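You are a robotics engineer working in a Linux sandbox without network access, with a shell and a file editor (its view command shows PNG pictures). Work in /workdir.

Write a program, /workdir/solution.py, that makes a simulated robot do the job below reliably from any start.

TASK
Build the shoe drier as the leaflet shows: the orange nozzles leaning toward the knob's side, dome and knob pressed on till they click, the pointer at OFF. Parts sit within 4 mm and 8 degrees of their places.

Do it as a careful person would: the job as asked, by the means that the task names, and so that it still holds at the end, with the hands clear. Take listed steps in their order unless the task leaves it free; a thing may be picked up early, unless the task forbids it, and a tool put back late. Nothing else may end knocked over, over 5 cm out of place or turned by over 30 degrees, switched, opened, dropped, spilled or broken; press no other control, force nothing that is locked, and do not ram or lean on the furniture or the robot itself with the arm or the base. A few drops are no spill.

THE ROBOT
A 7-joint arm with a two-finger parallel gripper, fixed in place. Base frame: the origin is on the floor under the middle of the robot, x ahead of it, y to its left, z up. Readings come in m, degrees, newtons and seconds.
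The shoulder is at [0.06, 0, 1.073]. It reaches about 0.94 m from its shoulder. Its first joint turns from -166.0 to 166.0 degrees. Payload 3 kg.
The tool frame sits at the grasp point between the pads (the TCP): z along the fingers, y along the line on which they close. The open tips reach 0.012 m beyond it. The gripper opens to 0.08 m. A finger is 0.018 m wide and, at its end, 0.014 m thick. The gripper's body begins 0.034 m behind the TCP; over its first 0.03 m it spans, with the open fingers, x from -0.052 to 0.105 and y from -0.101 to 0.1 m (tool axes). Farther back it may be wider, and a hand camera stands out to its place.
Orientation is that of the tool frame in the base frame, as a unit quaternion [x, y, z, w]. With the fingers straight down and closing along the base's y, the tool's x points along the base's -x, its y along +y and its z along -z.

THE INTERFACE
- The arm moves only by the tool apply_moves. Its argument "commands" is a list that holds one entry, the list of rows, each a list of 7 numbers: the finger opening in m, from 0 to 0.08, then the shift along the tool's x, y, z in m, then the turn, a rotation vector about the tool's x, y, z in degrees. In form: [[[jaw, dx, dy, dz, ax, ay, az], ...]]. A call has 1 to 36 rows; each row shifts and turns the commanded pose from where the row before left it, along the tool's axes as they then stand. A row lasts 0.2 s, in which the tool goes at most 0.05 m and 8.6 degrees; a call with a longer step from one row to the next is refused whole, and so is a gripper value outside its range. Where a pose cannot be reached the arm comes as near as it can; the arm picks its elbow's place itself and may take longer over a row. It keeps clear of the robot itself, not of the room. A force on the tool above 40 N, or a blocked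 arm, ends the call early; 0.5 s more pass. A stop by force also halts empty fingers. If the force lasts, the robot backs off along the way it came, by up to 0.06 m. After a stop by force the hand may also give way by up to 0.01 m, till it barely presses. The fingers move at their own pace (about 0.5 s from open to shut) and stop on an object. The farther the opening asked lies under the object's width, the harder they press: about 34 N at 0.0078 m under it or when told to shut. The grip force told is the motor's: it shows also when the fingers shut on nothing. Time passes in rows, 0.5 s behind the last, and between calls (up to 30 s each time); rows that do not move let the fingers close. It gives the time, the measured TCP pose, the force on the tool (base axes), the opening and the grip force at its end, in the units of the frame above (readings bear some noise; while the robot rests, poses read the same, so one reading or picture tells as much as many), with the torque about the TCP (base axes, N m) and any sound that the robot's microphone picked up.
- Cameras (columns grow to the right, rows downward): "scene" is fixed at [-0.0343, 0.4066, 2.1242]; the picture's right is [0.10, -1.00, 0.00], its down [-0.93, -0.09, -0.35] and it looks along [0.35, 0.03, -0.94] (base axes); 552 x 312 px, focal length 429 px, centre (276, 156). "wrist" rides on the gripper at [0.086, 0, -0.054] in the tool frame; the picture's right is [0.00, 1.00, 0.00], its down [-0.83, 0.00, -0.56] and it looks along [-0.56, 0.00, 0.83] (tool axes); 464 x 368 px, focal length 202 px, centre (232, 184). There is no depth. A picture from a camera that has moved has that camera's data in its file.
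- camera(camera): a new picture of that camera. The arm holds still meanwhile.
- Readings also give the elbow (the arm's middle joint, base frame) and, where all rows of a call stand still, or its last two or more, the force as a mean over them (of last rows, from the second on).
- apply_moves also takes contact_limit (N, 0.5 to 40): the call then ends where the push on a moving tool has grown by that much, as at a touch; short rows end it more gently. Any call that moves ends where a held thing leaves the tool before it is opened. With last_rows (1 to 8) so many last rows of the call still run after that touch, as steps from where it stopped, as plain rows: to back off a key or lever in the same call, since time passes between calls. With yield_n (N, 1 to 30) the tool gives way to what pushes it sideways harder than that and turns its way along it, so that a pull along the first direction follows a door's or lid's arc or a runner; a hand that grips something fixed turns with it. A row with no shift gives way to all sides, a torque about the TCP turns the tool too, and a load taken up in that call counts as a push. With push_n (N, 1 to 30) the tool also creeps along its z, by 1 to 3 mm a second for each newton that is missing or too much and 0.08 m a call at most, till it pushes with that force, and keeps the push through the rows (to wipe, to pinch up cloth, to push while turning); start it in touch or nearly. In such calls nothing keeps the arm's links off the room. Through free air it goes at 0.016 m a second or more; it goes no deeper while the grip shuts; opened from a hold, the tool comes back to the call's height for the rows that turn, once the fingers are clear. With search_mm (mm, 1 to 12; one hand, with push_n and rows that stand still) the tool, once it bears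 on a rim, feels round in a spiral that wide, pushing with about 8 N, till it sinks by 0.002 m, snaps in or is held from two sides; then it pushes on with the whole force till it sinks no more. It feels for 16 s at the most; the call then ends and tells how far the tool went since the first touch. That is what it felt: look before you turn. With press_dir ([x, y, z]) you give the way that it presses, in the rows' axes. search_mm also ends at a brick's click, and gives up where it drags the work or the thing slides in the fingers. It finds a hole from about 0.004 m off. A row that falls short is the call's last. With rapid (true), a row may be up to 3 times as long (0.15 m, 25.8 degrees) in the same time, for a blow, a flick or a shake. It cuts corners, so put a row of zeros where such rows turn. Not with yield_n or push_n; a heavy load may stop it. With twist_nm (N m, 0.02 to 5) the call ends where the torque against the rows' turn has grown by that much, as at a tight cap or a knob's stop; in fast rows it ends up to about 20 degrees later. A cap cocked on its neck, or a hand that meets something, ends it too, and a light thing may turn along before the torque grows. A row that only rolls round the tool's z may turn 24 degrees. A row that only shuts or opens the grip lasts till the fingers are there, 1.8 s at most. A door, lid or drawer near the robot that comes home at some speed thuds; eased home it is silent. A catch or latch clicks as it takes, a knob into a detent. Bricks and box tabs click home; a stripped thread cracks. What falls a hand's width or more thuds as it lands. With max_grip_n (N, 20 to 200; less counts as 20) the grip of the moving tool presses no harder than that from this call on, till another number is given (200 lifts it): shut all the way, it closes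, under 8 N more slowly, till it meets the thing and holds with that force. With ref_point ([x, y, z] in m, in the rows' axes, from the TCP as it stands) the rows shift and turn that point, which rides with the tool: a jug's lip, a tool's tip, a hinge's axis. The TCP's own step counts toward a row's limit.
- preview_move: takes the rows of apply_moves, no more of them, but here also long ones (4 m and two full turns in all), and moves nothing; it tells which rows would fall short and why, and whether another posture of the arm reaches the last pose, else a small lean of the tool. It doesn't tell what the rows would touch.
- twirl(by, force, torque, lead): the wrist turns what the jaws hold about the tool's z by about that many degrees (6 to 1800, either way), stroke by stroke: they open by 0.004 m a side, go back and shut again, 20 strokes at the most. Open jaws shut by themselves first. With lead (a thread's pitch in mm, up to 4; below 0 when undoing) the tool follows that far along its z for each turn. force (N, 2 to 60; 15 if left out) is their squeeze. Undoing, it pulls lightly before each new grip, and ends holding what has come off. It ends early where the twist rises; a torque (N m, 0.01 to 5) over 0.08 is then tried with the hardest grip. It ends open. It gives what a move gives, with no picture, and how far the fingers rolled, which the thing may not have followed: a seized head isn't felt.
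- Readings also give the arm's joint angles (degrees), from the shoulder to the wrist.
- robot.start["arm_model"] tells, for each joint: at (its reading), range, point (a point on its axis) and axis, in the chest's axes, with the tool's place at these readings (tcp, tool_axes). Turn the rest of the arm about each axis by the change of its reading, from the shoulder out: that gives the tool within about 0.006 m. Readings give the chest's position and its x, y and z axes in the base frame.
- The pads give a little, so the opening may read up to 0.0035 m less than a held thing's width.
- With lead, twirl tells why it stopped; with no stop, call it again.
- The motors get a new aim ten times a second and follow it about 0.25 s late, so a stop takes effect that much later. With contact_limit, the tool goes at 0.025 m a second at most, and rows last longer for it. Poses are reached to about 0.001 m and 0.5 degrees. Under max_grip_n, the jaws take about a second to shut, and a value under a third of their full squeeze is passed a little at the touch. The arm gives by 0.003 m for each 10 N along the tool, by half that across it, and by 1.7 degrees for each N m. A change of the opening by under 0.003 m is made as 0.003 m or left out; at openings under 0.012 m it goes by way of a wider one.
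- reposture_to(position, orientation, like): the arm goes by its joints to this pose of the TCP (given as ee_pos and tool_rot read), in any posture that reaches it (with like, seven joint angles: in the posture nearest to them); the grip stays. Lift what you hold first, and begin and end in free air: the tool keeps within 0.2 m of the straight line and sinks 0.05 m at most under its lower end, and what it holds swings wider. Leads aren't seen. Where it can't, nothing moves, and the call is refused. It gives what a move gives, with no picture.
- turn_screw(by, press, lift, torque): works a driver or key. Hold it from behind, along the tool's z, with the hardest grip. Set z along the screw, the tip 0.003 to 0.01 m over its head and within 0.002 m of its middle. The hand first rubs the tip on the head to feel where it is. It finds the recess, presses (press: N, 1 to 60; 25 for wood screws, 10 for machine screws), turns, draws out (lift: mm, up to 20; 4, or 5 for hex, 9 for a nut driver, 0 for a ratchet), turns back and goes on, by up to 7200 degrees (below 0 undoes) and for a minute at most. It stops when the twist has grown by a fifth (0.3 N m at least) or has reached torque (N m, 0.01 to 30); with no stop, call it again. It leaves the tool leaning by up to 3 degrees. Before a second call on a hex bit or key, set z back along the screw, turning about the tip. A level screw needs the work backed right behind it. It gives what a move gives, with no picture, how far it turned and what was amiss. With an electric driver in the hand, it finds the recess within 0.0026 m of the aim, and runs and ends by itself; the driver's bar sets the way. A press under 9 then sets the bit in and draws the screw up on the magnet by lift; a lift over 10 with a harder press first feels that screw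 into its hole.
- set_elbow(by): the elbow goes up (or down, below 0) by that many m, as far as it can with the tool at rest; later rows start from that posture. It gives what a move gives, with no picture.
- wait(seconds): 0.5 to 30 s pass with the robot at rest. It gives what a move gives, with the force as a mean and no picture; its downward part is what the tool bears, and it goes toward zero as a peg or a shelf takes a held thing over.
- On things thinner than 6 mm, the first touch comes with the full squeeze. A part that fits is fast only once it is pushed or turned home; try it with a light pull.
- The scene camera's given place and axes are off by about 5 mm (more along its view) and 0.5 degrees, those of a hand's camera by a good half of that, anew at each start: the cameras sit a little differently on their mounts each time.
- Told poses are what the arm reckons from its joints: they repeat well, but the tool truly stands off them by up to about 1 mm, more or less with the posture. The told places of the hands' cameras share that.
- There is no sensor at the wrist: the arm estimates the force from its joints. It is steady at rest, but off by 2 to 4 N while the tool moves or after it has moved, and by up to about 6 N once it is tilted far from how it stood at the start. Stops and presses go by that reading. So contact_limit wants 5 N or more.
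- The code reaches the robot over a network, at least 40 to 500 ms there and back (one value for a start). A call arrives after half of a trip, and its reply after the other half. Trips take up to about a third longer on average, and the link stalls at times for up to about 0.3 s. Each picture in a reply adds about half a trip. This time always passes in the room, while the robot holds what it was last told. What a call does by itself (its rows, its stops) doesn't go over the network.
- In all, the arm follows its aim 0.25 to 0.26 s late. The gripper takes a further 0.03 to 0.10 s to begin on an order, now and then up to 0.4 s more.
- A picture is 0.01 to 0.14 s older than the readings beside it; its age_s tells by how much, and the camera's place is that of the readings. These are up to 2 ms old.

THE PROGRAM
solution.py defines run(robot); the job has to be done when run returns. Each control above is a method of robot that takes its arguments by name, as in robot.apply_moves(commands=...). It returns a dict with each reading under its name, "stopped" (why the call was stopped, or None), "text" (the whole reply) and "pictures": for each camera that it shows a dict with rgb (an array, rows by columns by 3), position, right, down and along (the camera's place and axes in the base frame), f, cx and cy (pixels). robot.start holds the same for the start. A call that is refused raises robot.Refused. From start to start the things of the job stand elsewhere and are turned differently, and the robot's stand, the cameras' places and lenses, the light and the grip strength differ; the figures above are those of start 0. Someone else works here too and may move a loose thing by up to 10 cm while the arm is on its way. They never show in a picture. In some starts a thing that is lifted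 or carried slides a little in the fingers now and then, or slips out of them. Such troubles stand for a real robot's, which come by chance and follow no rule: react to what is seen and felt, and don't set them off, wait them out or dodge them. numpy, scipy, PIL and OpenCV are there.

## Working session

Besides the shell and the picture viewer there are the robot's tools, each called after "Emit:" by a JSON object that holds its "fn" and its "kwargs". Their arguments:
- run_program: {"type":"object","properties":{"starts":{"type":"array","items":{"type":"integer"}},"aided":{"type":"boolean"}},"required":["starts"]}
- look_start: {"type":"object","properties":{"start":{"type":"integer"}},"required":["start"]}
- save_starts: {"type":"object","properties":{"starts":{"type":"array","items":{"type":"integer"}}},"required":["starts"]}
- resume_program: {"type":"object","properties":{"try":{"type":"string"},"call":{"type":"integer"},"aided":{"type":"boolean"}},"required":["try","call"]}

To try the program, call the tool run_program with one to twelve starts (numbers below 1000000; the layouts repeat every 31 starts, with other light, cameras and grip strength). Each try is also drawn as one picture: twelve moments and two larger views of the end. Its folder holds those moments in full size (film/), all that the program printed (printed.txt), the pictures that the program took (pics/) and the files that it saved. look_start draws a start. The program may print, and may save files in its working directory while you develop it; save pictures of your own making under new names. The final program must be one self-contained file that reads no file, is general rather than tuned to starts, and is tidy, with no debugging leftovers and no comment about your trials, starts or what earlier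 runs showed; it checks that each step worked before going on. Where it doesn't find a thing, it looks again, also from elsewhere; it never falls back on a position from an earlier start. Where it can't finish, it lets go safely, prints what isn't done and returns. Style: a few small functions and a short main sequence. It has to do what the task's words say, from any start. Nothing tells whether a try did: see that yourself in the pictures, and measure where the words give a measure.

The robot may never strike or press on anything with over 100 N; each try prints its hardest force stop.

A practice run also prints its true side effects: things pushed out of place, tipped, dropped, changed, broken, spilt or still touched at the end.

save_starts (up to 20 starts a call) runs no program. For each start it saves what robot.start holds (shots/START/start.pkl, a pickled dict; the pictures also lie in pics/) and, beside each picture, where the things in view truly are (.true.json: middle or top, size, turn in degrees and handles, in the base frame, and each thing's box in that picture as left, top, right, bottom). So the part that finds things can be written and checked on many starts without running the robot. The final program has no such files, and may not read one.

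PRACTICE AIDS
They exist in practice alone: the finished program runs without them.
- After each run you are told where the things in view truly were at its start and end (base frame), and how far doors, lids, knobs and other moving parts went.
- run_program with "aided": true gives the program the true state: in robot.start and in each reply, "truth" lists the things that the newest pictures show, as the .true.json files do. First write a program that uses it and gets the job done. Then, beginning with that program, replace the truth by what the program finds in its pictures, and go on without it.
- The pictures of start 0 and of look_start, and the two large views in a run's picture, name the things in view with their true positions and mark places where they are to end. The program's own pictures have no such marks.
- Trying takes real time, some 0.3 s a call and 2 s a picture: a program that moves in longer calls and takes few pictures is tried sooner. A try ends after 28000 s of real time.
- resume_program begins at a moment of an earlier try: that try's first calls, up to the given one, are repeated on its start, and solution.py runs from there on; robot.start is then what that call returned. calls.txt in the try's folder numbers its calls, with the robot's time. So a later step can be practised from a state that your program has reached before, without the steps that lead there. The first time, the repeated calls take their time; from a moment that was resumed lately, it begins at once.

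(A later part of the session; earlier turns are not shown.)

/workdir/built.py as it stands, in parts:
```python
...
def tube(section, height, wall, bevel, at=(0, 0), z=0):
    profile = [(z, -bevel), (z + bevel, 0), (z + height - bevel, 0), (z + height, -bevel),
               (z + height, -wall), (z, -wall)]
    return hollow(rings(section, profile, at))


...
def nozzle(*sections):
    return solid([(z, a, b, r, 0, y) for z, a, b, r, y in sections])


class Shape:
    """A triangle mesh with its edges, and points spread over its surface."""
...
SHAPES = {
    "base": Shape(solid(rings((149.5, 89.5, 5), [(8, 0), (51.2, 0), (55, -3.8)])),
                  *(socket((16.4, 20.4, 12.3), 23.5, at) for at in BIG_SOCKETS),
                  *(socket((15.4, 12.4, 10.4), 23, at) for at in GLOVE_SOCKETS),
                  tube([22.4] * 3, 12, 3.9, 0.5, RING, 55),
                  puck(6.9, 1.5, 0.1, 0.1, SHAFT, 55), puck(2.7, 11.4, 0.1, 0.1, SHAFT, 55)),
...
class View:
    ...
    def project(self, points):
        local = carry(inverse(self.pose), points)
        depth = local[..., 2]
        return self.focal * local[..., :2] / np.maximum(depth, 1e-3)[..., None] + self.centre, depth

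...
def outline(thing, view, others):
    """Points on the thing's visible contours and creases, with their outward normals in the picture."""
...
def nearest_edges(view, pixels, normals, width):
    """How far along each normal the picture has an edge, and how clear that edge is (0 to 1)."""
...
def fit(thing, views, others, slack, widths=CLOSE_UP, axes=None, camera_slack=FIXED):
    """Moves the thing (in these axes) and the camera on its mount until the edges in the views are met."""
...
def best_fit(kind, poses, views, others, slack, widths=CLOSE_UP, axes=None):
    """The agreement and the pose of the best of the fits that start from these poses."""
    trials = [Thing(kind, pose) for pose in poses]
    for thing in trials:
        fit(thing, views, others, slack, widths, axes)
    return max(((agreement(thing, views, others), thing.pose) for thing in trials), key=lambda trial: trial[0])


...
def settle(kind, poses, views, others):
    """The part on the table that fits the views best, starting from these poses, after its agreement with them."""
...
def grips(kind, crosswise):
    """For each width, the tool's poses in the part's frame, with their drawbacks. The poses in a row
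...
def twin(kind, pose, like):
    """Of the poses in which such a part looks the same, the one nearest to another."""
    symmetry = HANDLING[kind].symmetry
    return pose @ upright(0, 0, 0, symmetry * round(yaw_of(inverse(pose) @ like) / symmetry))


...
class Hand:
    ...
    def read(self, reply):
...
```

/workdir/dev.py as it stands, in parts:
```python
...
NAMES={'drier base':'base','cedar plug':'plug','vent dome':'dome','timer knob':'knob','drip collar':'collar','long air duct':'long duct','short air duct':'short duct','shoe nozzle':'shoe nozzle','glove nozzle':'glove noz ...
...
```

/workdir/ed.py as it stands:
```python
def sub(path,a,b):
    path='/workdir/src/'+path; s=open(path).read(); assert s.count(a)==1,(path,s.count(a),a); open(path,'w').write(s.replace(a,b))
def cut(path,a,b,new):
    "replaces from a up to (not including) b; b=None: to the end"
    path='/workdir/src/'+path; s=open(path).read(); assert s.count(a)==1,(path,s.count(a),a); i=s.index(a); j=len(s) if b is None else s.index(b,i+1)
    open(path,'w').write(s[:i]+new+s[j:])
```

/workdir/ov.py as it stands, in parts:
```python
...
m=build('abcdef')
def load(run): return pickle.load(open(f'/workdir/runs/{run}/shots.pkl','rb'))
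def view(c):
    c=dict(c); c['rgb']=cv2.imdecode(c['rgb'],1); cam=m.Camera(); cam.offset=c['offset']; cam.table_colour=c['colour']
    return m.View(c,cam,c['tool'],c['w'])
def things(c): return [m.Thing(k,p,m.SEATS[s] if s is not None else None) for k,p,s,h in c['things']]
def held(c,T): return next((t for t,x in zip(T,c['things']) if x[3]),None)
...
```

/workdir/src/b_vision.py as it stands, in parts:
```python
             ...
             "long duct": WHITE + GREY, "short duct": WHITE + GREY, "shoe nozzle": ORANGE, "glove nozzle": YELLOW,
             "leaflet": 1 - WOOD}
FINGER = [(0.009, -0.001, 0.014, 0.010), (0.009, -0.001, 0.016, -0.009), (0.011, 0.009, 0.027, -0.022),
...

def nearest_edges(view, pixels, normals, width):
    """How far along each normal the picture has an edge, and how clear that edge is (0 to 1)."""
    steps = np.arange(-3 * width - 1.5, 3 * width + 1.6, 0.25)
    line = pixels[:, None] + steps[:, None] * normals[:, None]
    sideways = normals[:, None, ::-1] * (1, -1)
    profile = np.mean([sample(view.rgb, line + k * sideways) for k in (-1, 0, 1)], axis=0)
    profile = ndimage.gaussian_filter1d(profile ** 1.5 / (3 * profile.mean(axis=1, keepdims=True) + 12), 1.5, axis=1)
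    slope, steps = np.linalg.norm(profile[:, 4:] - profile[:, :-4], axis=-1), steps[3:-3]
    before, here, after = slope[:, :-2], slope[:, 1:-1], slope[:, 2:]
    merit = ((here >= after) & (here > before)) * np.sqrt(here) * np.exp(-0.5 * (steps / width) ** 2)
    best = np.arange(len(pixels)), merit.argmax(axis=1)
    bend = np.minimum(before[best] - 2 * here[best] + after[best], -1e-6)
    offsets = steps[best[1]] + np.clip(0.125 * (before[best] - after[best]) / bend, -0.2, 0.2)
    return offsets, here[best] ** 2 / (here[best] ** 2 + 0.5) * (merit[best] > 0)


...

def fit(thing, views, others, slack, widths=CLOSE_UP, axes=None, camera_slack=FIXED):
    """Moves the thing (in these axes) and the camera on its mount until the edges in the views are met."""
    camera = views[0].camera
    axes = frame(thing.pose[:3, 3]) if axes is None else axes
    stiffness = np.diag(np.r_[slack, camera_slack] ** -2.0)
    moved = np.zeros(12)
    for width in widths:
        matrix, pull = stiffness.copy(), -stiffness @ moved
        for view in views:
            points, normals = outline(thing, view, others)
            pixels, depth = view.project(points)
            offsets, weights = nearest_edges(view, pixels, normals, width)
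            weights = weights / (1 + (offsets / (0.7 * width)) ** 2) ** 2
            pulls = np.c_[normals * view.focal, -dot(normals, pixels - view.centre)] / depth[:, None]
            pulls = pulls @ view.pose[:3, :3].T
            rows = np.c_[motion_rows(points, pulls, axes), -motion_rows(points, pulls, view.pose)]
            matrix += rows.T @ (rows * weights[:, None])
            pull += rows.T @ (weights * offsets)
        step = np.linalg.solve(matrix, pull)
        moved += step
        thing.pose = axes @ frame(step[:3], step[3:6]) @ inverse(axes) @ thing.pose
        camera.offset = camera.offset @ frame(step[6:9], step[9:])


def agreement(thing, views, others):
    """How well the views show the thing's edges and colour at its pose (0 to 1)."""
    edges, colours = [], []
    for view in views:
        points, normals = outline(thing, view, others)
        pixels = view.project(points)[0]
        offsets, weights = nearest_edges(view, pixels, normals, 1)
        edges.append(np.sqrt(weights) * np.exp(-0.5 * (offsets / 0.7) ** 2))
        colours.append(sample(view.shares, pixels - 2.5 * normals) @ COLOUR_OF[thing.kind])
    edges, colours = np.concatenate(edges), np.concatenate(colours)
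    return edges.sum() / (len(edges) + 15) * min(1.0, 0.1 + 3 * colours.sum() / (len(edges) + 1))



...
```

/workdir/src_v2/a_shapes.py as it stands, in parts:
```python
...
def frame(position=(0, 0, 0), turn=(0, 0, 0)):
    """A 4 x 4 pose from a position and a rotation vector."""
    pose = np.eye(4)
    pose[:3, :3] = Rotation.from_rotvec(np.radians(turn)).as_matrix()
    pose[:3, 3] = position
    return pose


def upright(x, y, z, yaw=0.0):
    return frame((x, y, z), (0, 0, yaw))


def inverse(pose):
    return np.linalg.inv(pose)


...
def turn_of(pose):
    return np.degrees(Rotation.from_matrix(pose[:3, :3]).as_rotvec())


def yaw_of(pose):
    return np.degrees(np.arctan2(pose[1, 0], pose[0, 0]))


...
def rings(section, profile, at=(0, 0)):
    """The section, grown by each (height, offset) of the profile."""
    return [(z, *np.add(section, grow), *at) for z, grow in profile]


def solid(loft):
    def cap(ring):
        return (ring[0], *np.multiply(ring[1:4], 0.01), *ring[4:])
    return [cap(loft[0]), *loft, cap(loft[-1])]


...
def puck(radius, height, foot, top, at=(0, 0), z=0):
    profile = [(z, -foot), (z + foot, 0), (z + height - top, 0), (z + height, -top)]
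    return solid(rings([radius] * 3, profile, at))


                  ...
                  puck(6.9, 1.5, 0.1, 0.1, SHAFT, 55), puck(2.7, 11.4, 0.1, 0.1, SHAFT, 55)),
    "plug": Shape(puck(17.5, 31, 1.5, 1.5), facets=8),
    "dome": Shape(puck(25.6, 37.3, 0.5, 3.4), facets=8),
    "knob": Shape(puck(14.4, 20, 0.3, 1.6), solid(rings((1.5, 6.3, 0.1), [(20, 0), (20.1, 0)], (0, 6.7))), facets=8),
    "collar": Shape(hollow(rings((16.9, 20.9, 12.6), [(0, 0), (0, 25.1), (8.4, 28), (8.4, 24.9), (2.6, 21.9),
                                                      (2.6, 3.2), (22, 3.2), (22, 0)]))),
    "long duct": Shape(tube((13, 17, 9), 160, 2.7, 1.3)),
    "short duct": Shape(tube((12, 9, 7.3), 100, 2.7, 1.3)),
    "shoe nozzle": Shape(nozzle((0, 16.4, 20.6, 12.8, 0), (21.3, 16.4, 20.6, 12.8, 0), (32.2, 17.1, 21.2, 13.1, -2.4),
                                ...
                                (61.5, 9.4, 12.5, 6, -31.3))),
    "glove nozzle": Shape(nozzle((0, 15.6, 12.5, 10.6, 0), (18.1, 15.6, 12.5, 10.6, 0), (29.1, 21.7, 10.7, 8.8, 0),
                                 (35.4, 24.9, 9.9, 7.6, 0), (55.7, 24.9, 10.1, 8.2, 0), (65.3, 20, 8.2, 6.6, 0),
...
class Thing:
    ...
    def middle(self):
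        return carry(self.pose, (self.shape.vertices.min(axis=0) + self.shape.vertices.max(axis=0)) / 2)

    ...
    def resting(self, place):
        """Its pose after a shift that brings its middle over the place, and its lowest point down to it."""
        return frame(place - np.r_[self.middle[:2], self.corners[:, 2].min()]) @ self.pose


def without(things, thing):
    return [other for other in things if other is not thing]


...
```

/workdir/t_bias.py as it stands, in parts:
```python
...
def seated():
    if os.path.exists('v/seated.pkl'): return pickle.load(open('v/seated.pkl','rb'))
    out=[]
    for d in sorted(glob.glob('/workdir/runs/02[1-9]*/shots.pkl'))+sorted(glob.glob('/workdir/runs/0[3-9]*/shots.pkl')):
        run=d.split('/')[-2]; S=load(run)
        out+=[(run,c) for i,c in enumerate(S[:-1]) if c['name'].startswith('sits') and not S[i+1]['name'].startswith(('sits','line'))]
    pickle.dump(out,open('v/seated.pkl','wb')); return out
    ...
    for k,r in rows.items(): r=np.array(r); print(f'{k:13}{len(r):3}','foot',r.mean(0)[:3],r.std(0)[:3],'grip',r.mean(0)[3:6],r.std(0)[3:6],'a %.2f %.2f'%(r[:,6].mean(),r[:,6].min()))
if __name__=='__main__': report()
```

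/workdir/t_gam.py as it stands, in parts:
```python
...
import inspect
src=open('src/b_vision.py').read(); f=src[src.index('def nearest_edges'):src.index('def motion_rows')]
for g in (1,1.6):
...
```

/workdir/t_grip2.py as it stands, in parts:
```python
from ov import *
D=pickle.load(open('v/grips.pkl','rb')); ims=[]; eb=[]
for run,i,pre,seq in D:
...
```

View /workdir/v/a.png

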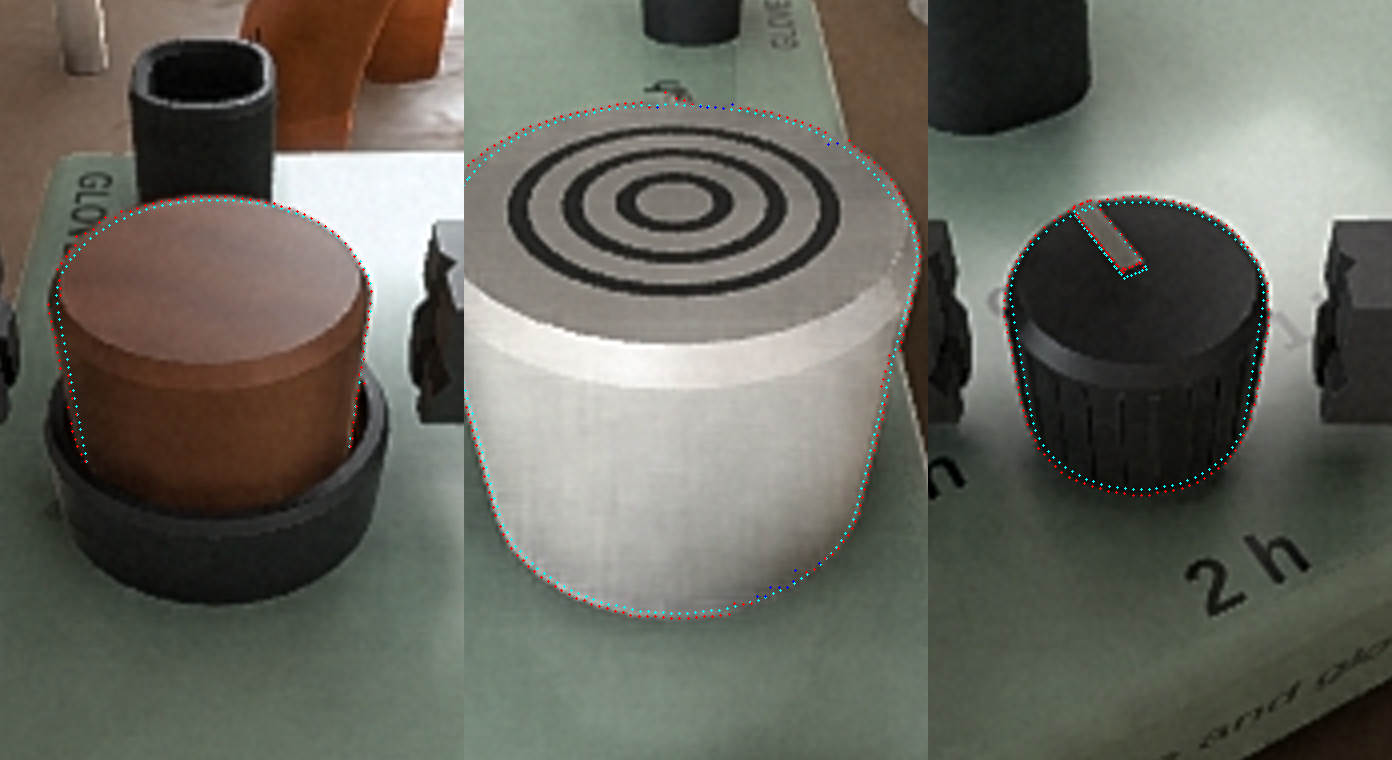

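```bash
cd /workdir && export OMP_NUM_THREADS=1 OPENBLAS_NUM_THREADS=1 && python - <<'E'
from ed import *
sub('a_shapes.py','puck(17.5, 31, 1.5, 1.5)','puck(17.95, 31.1, 1.5, 1.6)')
sub('a_shapes.py','puck(25.6, 37.3, 0.5, 3.4)','puck(26.05, 37.3, 0.3, 3.3)')
sub('a_shapes.py','puck(14.4, 20, 0.3, 1.6), solid(rings((1.5, 6.3, 0.1), [(20, 0), (20.1, 0)], (0, 6.7)))','puck(15, 20, 0.2, 1.7), solid(rings((1.35, 6.3, 0.1), [(20, 0), (20.1, 0)], (0, 7.1)))')
E
python t_bias.py; cat > t_grip.py <<'E'
from ov import *
D=pickle.load(open('v/grips.pkl','rb'))
np.set_printoptions(precision=1,suppress=True,linewidth=200,floatmode='fixed',sign=' ')
def tru(c,p):
    t=min([t for t in c['truth'] if NAMES.get(t['name'])==p.kind],key=lambda t:np.linalg.norm(t['centre']-p.middle),default=None)
    return t if t and np.linalg.norm(t['centre']-p.middle)<.03 else None
def report(slack=None):
  rows={}
  for run,i,pre,seq in D:
    c=seq[0]; T=things(c); p=held(c,T); t=tru(c,p)
    if not t or t['tilt']%179>2: continue
    # redo the inspection before the grip
    T0=things(pre); q=T0[T.index(p)]; old=c['things'][T.index(p)][1]
    s0,seen=m.settle(q.kind,[q.pose],[view(pre)],m.without(T0,q)); new=m.twin(q.kind,seen.resting(np.r_[seen.middle[:2],m.TABLE]),q.pose)
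    R=m.upright(0,0,0,m.yaw_of(c['tool'])+180)[:3,:3]; R0=m.upright(0,0,0,m.yaw_of(pre['tool'])+180)[:3,:3]
    t0=tru(pre,q); e00=(t0['centre']-m.Thing(q.kind,new).middle)@R0*1000 if t0 else np.zeros(3)
    key=(run,i)
    if key not in OLD: OLD[key]=None
    p.pose=old@m.inverse(BEFORE[key])@new if key in BEFORE else old
    v=view(c); e0=(t['centre']-p.middle)@R*1000
    s,pose=m.best_fit(p.kind,[p.pose],[v],m.without(T,p),slack or m.IN_HAND,axes=m.frame(c['tool'][:3,3]))
    d=(m.Thing(p.kind,pose).middle-p.middle)@R*1000; r=m.turn_of(pose@m.inverse(p.pose))@R; f=(pose[:3,3]-p.pose[:3,3])@R*1000
    rows.setdefault(p.kind,[]).append(np.r_[e00,e0,e0-d,f,r,s,s0]); FIRST[key]=new
  for k,r in rows.items():
    r=np.array(r); a,b=r.mean(0),r.std(0)
    print(f'{k:13}','table',a[:2],b[:2],'kept',a[3:6],b[3:6],'fit',a[6:9],b[6:9],'foot shift',a[9:12],b[9:12],'a %.2f %.2f / %.2f'%(a[15],r[:,15].min(),r[:,16].min()))
OLD={}; FIRST={}
import os
BEFORE=pickle.load(open('v/before.pkl','rb')) if os.path.exists('v/before.pkl') else {}
if __name__=='__main__':
    report()
    if not BEFORE: pickle.dump(FIRST,open('v/before.pkl','wb'))
E
mv src src_new; cp -r src_v2 src; python t_grip.py; rm -r src; mv src_new src; echo; python t_grip.py
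```

```text
plug           7 foot [ 0.4  0.1  0.4] [ 0.3  0.4  0.7] grip [ 0.3  0.1  0.4] [ 0.2  0.4  0.7] a 0.73 0.69
dome           7 foot [-0.2 -0.0  0.3] [ 0.1  0.1  0.2] grip [-0.1  0.0  0.3] [ 0.2  0.0  0.2] a 0.63 0.45
knob           7 foot [-0.3  0.1  0.2] [ 0.2  0.1  0.3] grip [-0.2  0.0  0.2] [ 0.2  0.2  0.3] a 0.70 0.65
collar        14 foot [-0.3  0.0  0.3] [ 0.3  0.3  0.2] grip [-0.3  0.0  0.3] [ 0.3  0.4  0.2] a 0.61 0.53
long duct     13 foot [-0.8  0.0 -0.1] [ 1.2  0.3  0.1] grip [-0.9 -0.0 -0.1] [ 0.5  0.2  0.1] a 0.75 0.66
shoe nozzle   10 foot [-0.3  0.0  0.3] [ 0.3  0.4  0.5] grip [-0.5 -0.1  0.3] [ 0.4  0.3  0.5] a 0.68 0.62
short duct    10 foot [-0.5  0.0 -0.2] [ 0.6  0.1  0.3] grip [-0.7 -0.0 -0.2] [ 0.4  0.2  0.3] a 0.65 0.60
glove nozzle  10 foot [ 0.2 -0.0 -0.6] [ 0.5  0.3  0.4] grip [ 0.3 -0.1 -0.6] [ 0.4  0.3  0.4] a 0.60 0.50
plug          table [ 0.9 -0.3] [ 0.7  0.5] kept [ 1.5 -0.3  0.1] [ 0.8  0.5  0.4] fit [ 1.1 -0.0  0.2] [ 0.6  0.3  0.4] foot shift [ 0.3 -0.3 -0.2] [ 1.2  0.6  0.6] a 0.69 0.62 / 0.42
dome          table [ 1.8 -0.3] [ 0.8  0.8] kept [ 1.6  0.2  0.1] [ 0.6  0.3  0.4] fit [ 1.3 -0.1 -0.4] [ 0.7  0.8  0.5] foot shift [ 0.3  0.3  0.5] [ 0.6  0.6  0.6] a 0.70 0.58 / 0.76
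knob          table [ 1.8 -0.2] [ 0.7  0.6] kept [ 1.8  0.3 -0.2] [ 0.9  0.5  0.6] fit [ 1.6  0.2 -0.5] [ 0.6  0.7  0.6] foot shift [ 0.1  0.0  0.3] [ 0.5  0.7  0.8] a 0.73 0.68 / 0.53
collar        table [ 0.7  0.1] [ 0.6  1.0] kept [ 0.9  0.0  0.1] [ 1.0  0.5  0.4] fit [ 0.5 -0.1  0.3] [ 0.5  0.8  0.6] foot shift [ 0.4  0.1 -0.2] [ 0.7  0.6  0.5] a 0.56 0.43 / 0.55
long duct     table [ 0.7  0.4] [ 0.5  0.9] kept [ 0.9  0.1  0.1] [ 0.8  0.6  0.4] fit [ 1.4  0.4  0.3] [ 0.6  0.5  0.6] foot shift [-0.5 -0.2 -0.2] [ 0.8  0.7  0.4] a 0.73 0.68 / 0.56
shoe nozzle   table [ 0.7  0.4] [ 0.7  0.6] kept [ 0.8  0.2  0.2] [ 0.5  0.6  0.4] fit [ 0.6 -0.0  0.0] [ 0.5  0.8  0.5] foot shift [ 0.3  0.0  0.2] [ 0.6  0.5  0.4] a 0.65 0.52 / 0.56
short duct    table [ 0.4  0.1] [ 0.8  0.8] kept [ 1.1 -0.0  0.3] [ 0.6  0.7  0.5] fit [ 0.8  0.3  0.5] [ 0.6  0.3  0.6] foot shift [ 0.4 -0.4 -0.2] [ 1.1  0.6  0.5] a 0.67 0.58 / 0.57
glove nozzle  table [ 0.3  0.3] [ 1.1  0.6] kept [ 0.0 -0.0  0.2] [ 0.6  0.5  0.4] fit [-0.3  0.1  0.7] [ 0.6  0.7  0.5] foot shift [ 0.6 -0.2 -0.4] [ 1.1  0.3  0.4] a 0.57 0.47 / 0.51

plug          table [-0.1 -0.4] [ 0.6  0.5] kept [ 0.4 -0.4  0.0] [ 0.8  0.5  0.4] fit [-0.0 -0.0  0.9] [ 0.7  0.3  0.5] foot shift [ 0.4 -0.4 -0.9] [ 1.3  0.6  0.6] a 0.70 0.54 / 0.39
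dome          table [ 0.4 -0.3] [ 0.8  0.7] kept [ 0.1  0.2  0.1] [ 0.6  0.3  0.4] fit [ 0.0 -0.1  0.3] [ 0.7  0.8  0.4] foot shift [ 0.2  0.3 -0.2] [ 0.6  0.6  0.5] a 0.70 0.59 / 0.75
knob          table [ 0.5 -0.2] [ 0.6  0.6] kept [ 0.5  0.2 -0.2] [ 0.9  0.5  0.6] fit [ 0.4  0.2  0.3] [ 0.5  0.7  0.6] foot shift [ 0.1 -0.0 -0.6] [ 0.5  0.8  0.6] a 0.74 0.65 / 0.55
collar        table [ 0.7  0.1] [ 0.6  1.0] kept [ 0.9  0.0  0.1] [ 1.0  0.5  0.4] fit [ 0.6 -0.1  0.2] [ 0.5  0.8  0.6] foot shift [ 0.3  0.2 -0.1] [ 0.8  0.6  0.5] a 0.57 0.45 / 0.57
long duct     table [ 0.5  0.4] [ 0.5  0.9] kept [ 0.7  0.1  0.1] [ 0.9  0.6  0.4] fit [ 1.1  0.4  0.2] [ 0.8  0.6  0.6] foot shift [ 0.3 -0.2 -0.0] [ 0.7  0.8  0.4] a 0.73 0.62 / 0.60
shoe nozzle   table [ 0.6  0.4] [ 0.7  0.6] kept [ 0.7  0.2  0.2] [ 0.5  0.6  0.4] fit [ 0.6 -0.1  0.0] [ 0.5  0.8  0.5] foot shift [ 0.4  0.1  0.2] [ 0.6  0.5  0.4] a 0.69 0.57 / 0.55
short duct    table [ 0.2  0.1] [ 0.8  0.8] kept [ 0.9 -0.0  0.3] [ 0.5  0.7  0.5] fit [ 0.8  0.3  0.4] [ 0.4  0.4  0.7] foot shift [ 0.9 -0.3 -0.1] [ 0.9  0.6  0.6] a 0.66 0.51 / 0.63
glove nozzle  table [ 0.0  0.2] [ 1.0  0.6] kept [-0.3 -0.0  0.2] [ 0.5  0.5  0.4] fit [-0.2  0.1  0.6] [ 0.6  0.7  0.5] foot shift [ 0.2 -0.1 -0.3] [ 0.9  0.2  0.4] a 0.61 0.50 / 0.53
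```

```bash
cd /workdir && export OMP_NUM_THREADS=1 OPENBLAS_NUM_THREADS=1 && cat > t_shape.py <<'E'
from t_bias import *
from scipy.optimize import minimize
MAKE={'long duct':(lambda p:m.Shape(m.tube(tuple(p[:3]),p[3],p[4],p[5])),[13,17,9,160,2.7,1.3]),
      'short duct':(lambda p:m.Shape(m.tube(tuple(p[:3]),p[3],p[4],p[5])),[12,9,7.3,100,2.7,1.3]),
      'glove nozzle':(lambda p:m.Shape(m.nozzle((0,p[0],p[1],10.6,0),(18.1,p[0],p[1],10.6,0),(29.1,21.7,p[2],8.8,0),(35.4,p[3],p[4],7.6,0),(55.7,p[3],p[4],8.2,0),(65.3,p[5],p[6],6.6,0),(p[7],p[8],p[9],2.6,0))),[15.6,12.5,10.7,24.9,10,20,8.2,69.7,10.8,4.6])}
def one(k):
    make,p0=MAKE[k]; m.Shape.spread=lambda s,x:s.vertices; data=[]
    for run,c in seated():
        if c['name'][5:]!=k: continue
        T=things(c); v=view(c); p=min([t for t in T if t.kind==k],key=lambda t:np.linalg.norm(t.middle-c['tool'][:3,3]))
        s,b=m.best_fit('base',[T[0].pose],[v],T[1:],m.UNDER_HAND); data.append((v,m.twin(k,b@p.seat.place,p.pose),m.IN_SOCKET if 'duct' in k else (.0003,.0003,.0001,1,1,2),None))
    for run,i,pre,seq in pickle.load(open('v/grips.pkl','rb')):
        if pre['name'][8:]!=k: continue
        T=things(pre); p=min([t for t in T if t.kind==k],key=lambda t:np.linalg.norm(t.middle-pre['tool'][:3,3]))
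        data.append((view(pre),m.upright(*p.pose[:2,3],m.TABLE,m.yaw_of(p.pose)),m.ON_TABLE,None))
    def cost(p):
        m.SHAPES[k]=make(p); tot=0
        for v,g,sl,_ in data:
            t=m.Thing(k,g); m.fit(t,[v],[],sl,(2,1.5,1,1)); P,N=m.outline(t,v,[]); o,w=m.nearest_edges(v,v.project(P)[0],N,1.2); tot+=np.mean(w*np.exp(-.5*(o/.6)**2))
        return -tot/len(data)
    p=np.array(p0,float); best=first=cost(p)
    for step in (.3,.3,.15,.15):
        for j in range(len(p)):
            for sg in (1,-1):
                q=p.copy(); q[j]+=sg*step; c=cost(q)
                if c<best-2e-4: p,best=q,c; break
    return k,first,best,p.round(2).tolist()
if __name__=='__main__':
    import multiprocessing as mp
    with mp.Pool(2) as P:
        for r in P.imap(one,MAKE): print(r,flush=True)
E
time python t_shape.py
```

```text
('long duct', np.float64(-0.6342540524579408), np.float64(-0.6613864935589403), [13.0, 17.0, 8.4, 159.55, 2.7, 1.3])
('short duct', np.float64(-0.5860220186141204), np.float64(-0.6011319001567426), [12.15, 9.0, 7.0, 99.55, 2.7, 1.3])
('glove nozzle', np.float64(-0.5599175072719447), np.float64(-0.6416319144287672), [15.6, 12.5, 10.85, 25.05, 10.0, 20.0, 7.9, 69.25, 10.2, 4.6])
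real	0m29.565s
user	0m50.582s
sys	0m0.329s
```

```bash
cd /workdir && export OMP_NUM_THREADS=1 OPENBLAS_NUM_THREADS=1 && python - <<'E'
from ed import *
sub('a_shapes.py','tube((13, 17, 9), 160, 2.7, 1.3)','tube((13, 17, 8.4), 159.6, 2.7, 1.3)')
sub('a_shapes.py','tube((12, 9, 7.3), 100, 2.7, 1.3)','tube((12.1, 9, 7), 99.6, 2.7, 1.3)')
cut('a_shapes.py','    "glove nozzle": Shape(','    "leaflet"','''    "glove nozzle": Shape(nozzle((0, 15.6, 12.5, 10.6, 0), (18.1, 15.6, 12.5, 10.6, 0), (29.1, 21.7, 10.8, 8.8, 0),
                                 (35.4, 25, 10, 7.6, 0), (55.7, 25, 10, 8.2, 0), (65.3, 20, 7.9, 6.6, 0),
                                 (69.3, 10.2, 4.6, 2.6, 0))),
''')
E
python t_bias.py | sed -n '5,8p'; python t_grip.py | sed -n '5,8p'
cat > t_bloom.py <<'E'
import t_bias,t_grip
m=t_bias.m
src=open('src/b_vision.py').read(); f=src[src.index('def fit('):src.index('def agreement')]
f=f.replace('np.r_[slack, camera_slack]','np.r_[slack, camera_slack, 0.3]').replace('zeros(12)','zeros(13)').replace('view.pose)]','view.pose), np.ones(len(points))]').replace('step[9:]','step[9:12]')
f=f.replace('nearest_edges(view, pixels, normals, width)','nearest_edges(view, pixels + moved[12] * normals, normals, width)')
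exec(f,m.__dict__); t_bias.report(); t_grip.report()
E
echo bloom; python t_bloom.py
```

```text
long duct     13 foot [-0.5  0.0  0.1] [ 1.3  0.2  0.1] grip [-0.3 -0.1  0.1] [ 0.4  0.2  0.1] a 0.75 0.65
shoe nozzle   10 foot [-0.3  0.0  0.3] [ 0.3  0.4  0.5] grip [-0.5 -0.1  0.3] [ 0.4  0.3  0.5] a 0.68 0.62
short duct    10 foot [ 0.2  0.0 -0.0] [ 1.2  0.1  0.2] grip [-0.3 -0.0 -0.1] [ 0.3  0.2  0.2] a 0.65 0.61
glove nozzle  10 foot [ 0.0 -0.0 -0.2] [ 0.6  0.4  0.5] grip [ 0.1 -0.0 -0.2] [ 0.5  0.3  0.5] a 0.62 0.50
long duct     table [ 0.0  0.4] [ 0.5  0.9] kept [ 0.2  0.1  0.3] [ 0.9  0.6  0.4] fit [ 0.6  0.4  0.3] [ 0.8  0.6  0.6] foot shift [-0.0 -0.2 -0.0] [ 0.7  0.8  0.4] a 0.73 0.62 / 0.60
shoe nozzle   table [ 0.6  0.4] [ 0.7  0.6] kept [ 0.7  0.2  0.2] [ 0.5  0.6  0.4] fit [ 0.6 -0.1  0.0] [ 0.5  0.8  0.5] foot shift [ 0.4  0.1  0.2] [ 0.6  0.5  0.4] a 0.69 0.57 / 0.55
short duct    table [-0.2  0.1] [ 0.9  0.8] kept [ 0.5 -0.0  0.5] [ 0.7  0.7  0.5] fit [ 0.3  0.3  0.6] [ 0.5  0.4  0.6] foot shift [ 0.7 -0.3 -0.1] [ 1.0  0.6  0.5] a 0.66 0.53 / 0.58
glove nozzle  table [ 0.3  0.3] [ 1.0  0.6] kept [ 0.0 -0.0  0.4] [ 0.5  0.5  0.4] fit [-0.2  0.1  0.5] [ 0.7  0.7  0.3] foot shift [ 0.2 -0.1 -0.0] [ 0.8  0.2  0.3] a 0.62 0.48 / 0.59
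bloom
plug           7 foot [ 0.5  0.1  0.4] [ 0.3  0.4  0.6] grip [ 0.4  0.1  0.4] [ 0.3  0.4  0.6] a 0.72 0.69
dome           7 foot [-0.2  0.0  0.3] [ 0.1  0.0  0.2] grip [-0.1  0.1  0.3] [ 0.2  0.1  0.2] a 0.63 0.45
knob           7 foot [-0.1  0.1  0.1] [ 0.3  0.2  0.3] grip [-0.1  0.0  0.1] [ 0.3  0.2  0.3] a 0.69 0.64
collar        14 foot [-0.2  0.1  0.4] [ 0.4  0.3  0.2] grip [-0.3  0.0  0.4] [ 0.4  0.3  0.2] a 0.61 0.52
long duct     13 foot [-0.0  0.0  0.2] [ 1.5  0.2  0.2] grip [-0.2 -0.0  0.2] [ 0.4  0.2  0.2] a 0.74 0.65
shoe nozzle   10 foot [-0.2  0.0  0.3] [ 0.3  0.4  0.4] grip [-0.4 -0.1  0.3] [ 0.3  0.3  0.4] a 0.67 0.61
short duct    10 foot [ 0.2  0.0 -0.1] [ 0.9  0.1  0.2] grip [-0.3 -0.0 -0.1] [ 0.3  0.2  0.2] a 0.65 0.59
glove nozzle  10 foot [-0.2 -0.1 -0.0] [ 0.6  0.4  0.4] grip [-0.1 -0.1 -0.0] [ 0.4  0.3  0.4] a 0.60 0.48
plug          table [ 0.2 -0.3] [ 0.6  0.5] kept [ 0.8 -0.3  0.0] [ 0.7  0.5  0.4] fit [ 0.3 -0.0  0.7] [ 0.7  0.3  0.3] foot shift [ 0.4 -0.4 -0.7] [ 1.2  0.6  0.4] a 0.66 0.57 / 0.35
dome          table [ 0.6 -0.3] [ 0.8  0.7] kept [ 0.4  0.2  0.1] [ 0.5  0.3  0.4] fit [ 0.2 -0.1  0.2] [ 0.7  0.8  0.4] foot shift [ 0.3  0.3 -0.2] [ 0.6  0.6  0.4] a 0.69 0.58 / 0.70
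knob          table [ 0.5 -0.2] [ 0.7  0.6] kept [ 0.4  0.2 -0.2] [ 0.9  0.5  0.6] fit [ 0.5  0.3  0.3] [ 0.5  0.7  0.5] foot shift [-0.1 -0.0 -0.5] [ 0.5  0.8  0.5] a 0.71 0.51 / 0.55
collar        table [ 0.7  0.1] [ 0.6  1.0] kept [ 0.9  0.0  0.1] [ 1.0  0.5  0.4] fit [ 0.7 -0.1  0.1] [ 0.6  0.8  0.7] foot shift [ 0.2  0.2 -0.0] [ 0.8  0.6  0.5] a 0.56 0.44 / 0.57
long duct     table [ 0.2  0.4] [ 0.7  0.9] kept [ 0.4  0.1  0.3] [ 1.0  0.6  0.4] fit [ 0.6  0.3  0.4] [ 0.8  0.6  0.6] foot shift [ 0.2 -0.2 -0.0] [ 0.7  0.8  0.4] a 0.72 0.61 / 0.58
shoe nozzle   table [ 0.4  0.4] [ 0.7  0.6] kept [ 0.6  0.2  0.2] [ 0.6  0.6  0.4] fit [ 0.5 -0.1  0.0] [ 0.4  0.8  0.5] foot shift [ 0.2  0.1  0.2] [ 0.5  0.5  0.4] a 0.68 0.56 / 0.49
short duct    table [-0.5  0.1] [ 0.9  0.8] kept [ 0.3 -0.0  0.5] [ 0.6  0.7  0.5] fit [ 0.4  0.3  0.5] [ 0.4  0.3  0.7] foot shift [ 0.4 -0.3 -0.0] [ 0.9  0.6  0.6] a 0.66 0.52 / 0.64
glove nozzle  table [ 0.3  0.3] [ 1.0  0.6] kept [-0.0 -0.0  0.4] [ 0.6  0.5  0.4] fit [-0.1  0.1  0.4] [ 0.6  0.7  0.3] foot shift [ 0.1 -0.1  0.0] [ 0.7  0.2  0.2] a 0.61 0.45 / 0.59
```

```bash
cd /workdir && export OMP_NUM_THREADS=1 OPENBLAS_NUM_THREADS=1 && sed -n '478,800p' runs/022_start28/log.txt | grep -v '^ *#[0-9]* \(app\|rep\)' | grep -v "> inspect\|next_move" | sed 's/= survey base.*leaflet[^;]*;\(\( shoe[^;]*;\)*\).*/= survey\1/' | cut -c1-200 | grep -v "^ *#[0-9]* shot" | head -70; grep -n "shot" runs/022_start28/log.txt | awk -F: '$1>540 && $1<740' | tr -s ' ' | tr '\n' ';'
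```

```text
     fit collar d[0.2, 0.3, -0.4] r[0.4, 0.1, 0.3] a0.55
  = survey shoe nozzle [494.9, -283.5, 740.1] y-28.5 t0.0; shoe nozzle [531.4, -242.6, 783.3] y79.7 t143.0;
> approach shoe nozzle
     settle shoe nozzle a0.59 d[-1.1, -1.2, 1.0] r[0.0, -0.0, 0.4]
  = approach True strain 52.4 lean 3 w 0.0344
> take shoe nozzle
     settle shoe nozzle a0.62 d[-0.2, -0.7, 0.5] r[0.0, -0.0, -0.7]
> set_down shoe nozzle
     grip d[0.2, 0.1, -0.6] r[0.0, 0.3, 1.9] a0.60 
     settle shoe nozzle a0.58 d[0.4, 0.7, -0.4] r[-0.0, 0.0, -1.5]
> approach shoe nozzle
     settle shoe nozzle a0.61 d[0.0, -0.2, -0.3] r[-0.0, 0.0, -0.2]
  = approach True strain 52.3 lean -0 w 0.0344
> take shoe nozzle
     settle shoe nozzle a0.57 d[-0.3, -0.3, -0.5] r[-0.0, 0.0, 0.5]
> set_down shoe nozzle
     grip d[0.4, 1.2, 0.2] r[0.5, -0.2, 0.2] a0.66 
     settle shoe nozzle a0.56 d[-0.6, -0.3, 0.5] r[0.0, -0.0, 0.6]
> approach shoe nozzle
     settle shoe nozzle a0.73 d[-2.4, 0.4, 0.1] r[0.0, 0.0, 0.1]
  = approach True strain 53.2 lean -10 w 0.0361 FALLEN
> take shoe nozzle
     settle shoe nozzle a0.57 d[-1.3, -0.6, -0.1] r[-0.0, -0.0, -0.4]
> set_down shoe nozzle
  TRUTH shoe nozzle [0.531, -0.316, 0.811] 86.0 tilt 144 d0.062 held
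     grip d[-0.3, -0.1, 1.9] r[-0.5, -1.8, -2.0] a0.64 
  TRUTH shoe nozzle [0.53, -0.317, 0.766] 87.0 tilt 143 d0.045 held
     settle shoe nozzle a0.62 d[0.4, 2.3, -0.8] r[0.0, -0.0, 1.7]
> approach shoe nozzle
     settle shoe nozzle a0.61 d[0.2, 0.0, -1.0] r[0.0, -0.0, 0.5]
  = approach True strain 28.4 lean -35 w 0.0331 FALLEN
> take shoe nozzle
     settle shoe nozzle a0.24 d[0.1, 0.0, -0.8] r[0.0, 0.0, -1.3]
  !! inspect the shoe nozzle is not where it was
  !! take the shoe nozzle is not where it was
> back_off 
> survey 
     fit dome d[-0.5, -0.0, 1.1] r[-0.2, -0.7, 0.9] a0.74
     fit knob d[-0.4, 0.0, -0.8] r[-0.1, 0.0, -0.7] a0.73
     fit long duct d[-0.8, -0.2, 0.3] r[-0.0, -0.0, -1.0] a0.63
     fit long duct d[-0.3, 0.1, 0.3] r[0.0, -0.1, -1.3] a0.65
     fit collar d[-0.1, -0.2, -0.0] r[0.2, 0.1, 0.1] a0.55
     fit collar d[0.1, 0.3, -0.1] r[0.4, -0.0, 0.8] a0.57
  = survey shoe nozzle [642.8, -429.9, 739.9] y-36.7 t0.0; shoe nozzle [558.0, -318.3, 782.8] y86.1 t143.0;
> approach shoe nozzle
     settle shoe nozzle a0.62 d[-0.9, 0.1, -0.3] r[0.0, 0.0, 1.1]
  = approach True strain 27.6 lean -30 w 0.0328 FALLEN
> take shoe nozzle
     settle shoe nozzle a0.36 d[0.2, -0.1, -0.8] r[-0.0, -0.0, -0.7]
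> set_down shoe nozzle
  TRUTH shoe nozzle [0.464, -0.284, 0.825] 85.0 tilt 109 d0.060 held
     grip d[-0.0, 1.1, -0.9] r[-0.6, -3.3, 0.2] a0.62 
  TRUTH shoe nozzle [0.474, -0.29, 0.759] 84.0 tilt 69 d0.019 held
     settle shoe nozzle a0.33 d[1.6, 1.4, 0.0] r[-0.0, -0.0, -5.1]
> approach shoe nozzle
     settle shoe nozzle a0.24 d[4.4, -0.7, 0.2] r[-0.0, -0.0, -0.0]
  !! inspect the shoe nozzle is not where it was
  !! approach the shoe nozzle is not where it was
> back_off 
> survey 
     fit dome d[-0.3, 0.0, 0.8] r[-0.1, -0.6, -0.4] a0.76
     fit knob d[-0.3, 0.1, -0.3] r[-0.1, -0.0, 0.8] a0.73
     fit long duct d[-0.7, -0.2, 0.4] r[-0.0, -0.0, -1.8] a0.62
     fit long duct d[-0.2, 0.1, 0.4] r[0.0, -0.0, -1.4] a0.68
     fit collar d[0.1, -0.1, -0.0] r[0.1, -0.1, -0.3] a0.54
     fit collar d[0.2, 0.3, -0.1] r[0.4, -0.1, 0.8] a0.57
  = survey shoe nozzle [643.0, -429.6, 740.3] y-37.0 t0.0; shoe nozzle [442.5, -286.5, 758.3] y83.8 t68.0;
> approach shoe nozzle
     settle shoe nozzle a0.64 d[-0.4, -0.2, -0.7] r[0.0, 0.0, 0.2]
  = approach True strain 7.9 lean -20 w 0.0348 FALLEN
547: #318 shot 78;554: #321 shot 79;563: #328 shot 80;571: #333 shot 81;581: #338 shot 82;588: #341 shot 83;599: #347 shot 84;602: #350 shot 85;606: #354 shot 86;609: #357 shot 87;612: #360 shot 88;615: #363 shot 89;618: #366 shot 90;621: #369 shot 91;624: #372 shot 92;637: #375 shot 93;644: #378 shot 94;656: #388 shot 95;664: #393 shot 96;676: #400 shot 97;687: #406 shot 98;690: #409 shot 99;693: #412 shot 100;696: #415 shot 101;699: #418 shot 102;702: #421 shot 103;705: #424 shot 104;709: #428 shot 105;712: #431 shot 106;725: #434 shot 107;732: #437 shot 108;
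```

```bash
cd /workdir && export OMP_NUM_THREADS=1 && python ov.py 022_start28 83,94,96,97,107,108 1 3; sed -n '645,668p' runs/022_start28/log.txt | cut -c1-170
```

```text
     settle shoe nozzle a0.36 d[0.2, -0.1, -0.8] r[-0.0, -0.0, -0.7]
   #379 app t822.0 [547.7, -316.9, 771.0] F[-0.9, -0.4, -0.4] w0.0487      
   #380 app t824.0 [547.8, -317.1, 771.1] F[-0.9, -0.2, -0.4] w0.0329      
   #381 app t826.0 [547.8, -317.1, 816.4] F[-1.4, 0.3, -0.8] w0.0329      
> set_down shoe nozzle
   #382 app t827.8 [547.9, -316.7, 901.1] F[-0.4, 0.8, -1.0] w0.0329      
   #383 rep t830.1 [525.9, -227.6, 882.6] F[-1.8, -1.5, -0.9] w0.0329    [-35.4, 27.3, 1.6, 109.3, 22.8, 76.3, -146.3]  
   #384 rep t832.4 [533.1, -192.8, 899.7] F[-1.3, -0.9, -2.4] w0.0329    [-37.8, 21.5, -1.4, 123.7, 59.7, 73.7, -93.6]  
   #385 rep t834.7 [523.5, -224.2, 913.5] F[-1.2, 0.9, -2.4] w0.0329    [-43.8, 15.8, -0.6, 138.3, 95.6, 70.2, -40.5]  
   #386 rep t837.0 [455.3, -284.0, 900.8] F[0.9, 1.6, -2.6] w0.0329    [-47.8, 9.8, -1.5, 153.2, 132.1, 66.5, 12.5]  
   #387 app t839.2 [454.1, -283.6, 841.3] F[-0.5, 2.0, -2.3] w0.0329      
   #388 shot 95
  TRUTH shoe nozzle [0.464, -0.284, 0.825] 85.0 tilt 109 d0.060 held
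     grip d[-0.0, 1.1, -0.9] r[-0.6, -3.3, 0.2] a0.62 
   #389 app t841.3 [454.4, -285.8, 816.3] F[-0.8, 2.3, -1.8] w0.0329      
   #390 app t843.9 [455.4, -286.5, 798.0] F[-0.4, 1.5, -1.0] w0.0329 {'contact_limit': 7}  CL   
   #391 app t845.5 [455.2, -285.4, 798.2] F[-0.2, 1.3, -1.9] w0.0487      
   #392 app t847.5 [455.7, -285.8, 842.9] F[-0.4, 1.0, -3.8] w0.0487      
 > inspect shoe nozzle
   #393 shot 96
  TRUTH shoe nozzle [0.474, -0.29, 0.759] 84.0 tilt 69 d0.019 held
     settle shoe nozzle a0.33 d[1.6, 1.4, 0.0] r[-0.0, -0.0, -5.1]
> next_move 
> approach shoe nozzle
```

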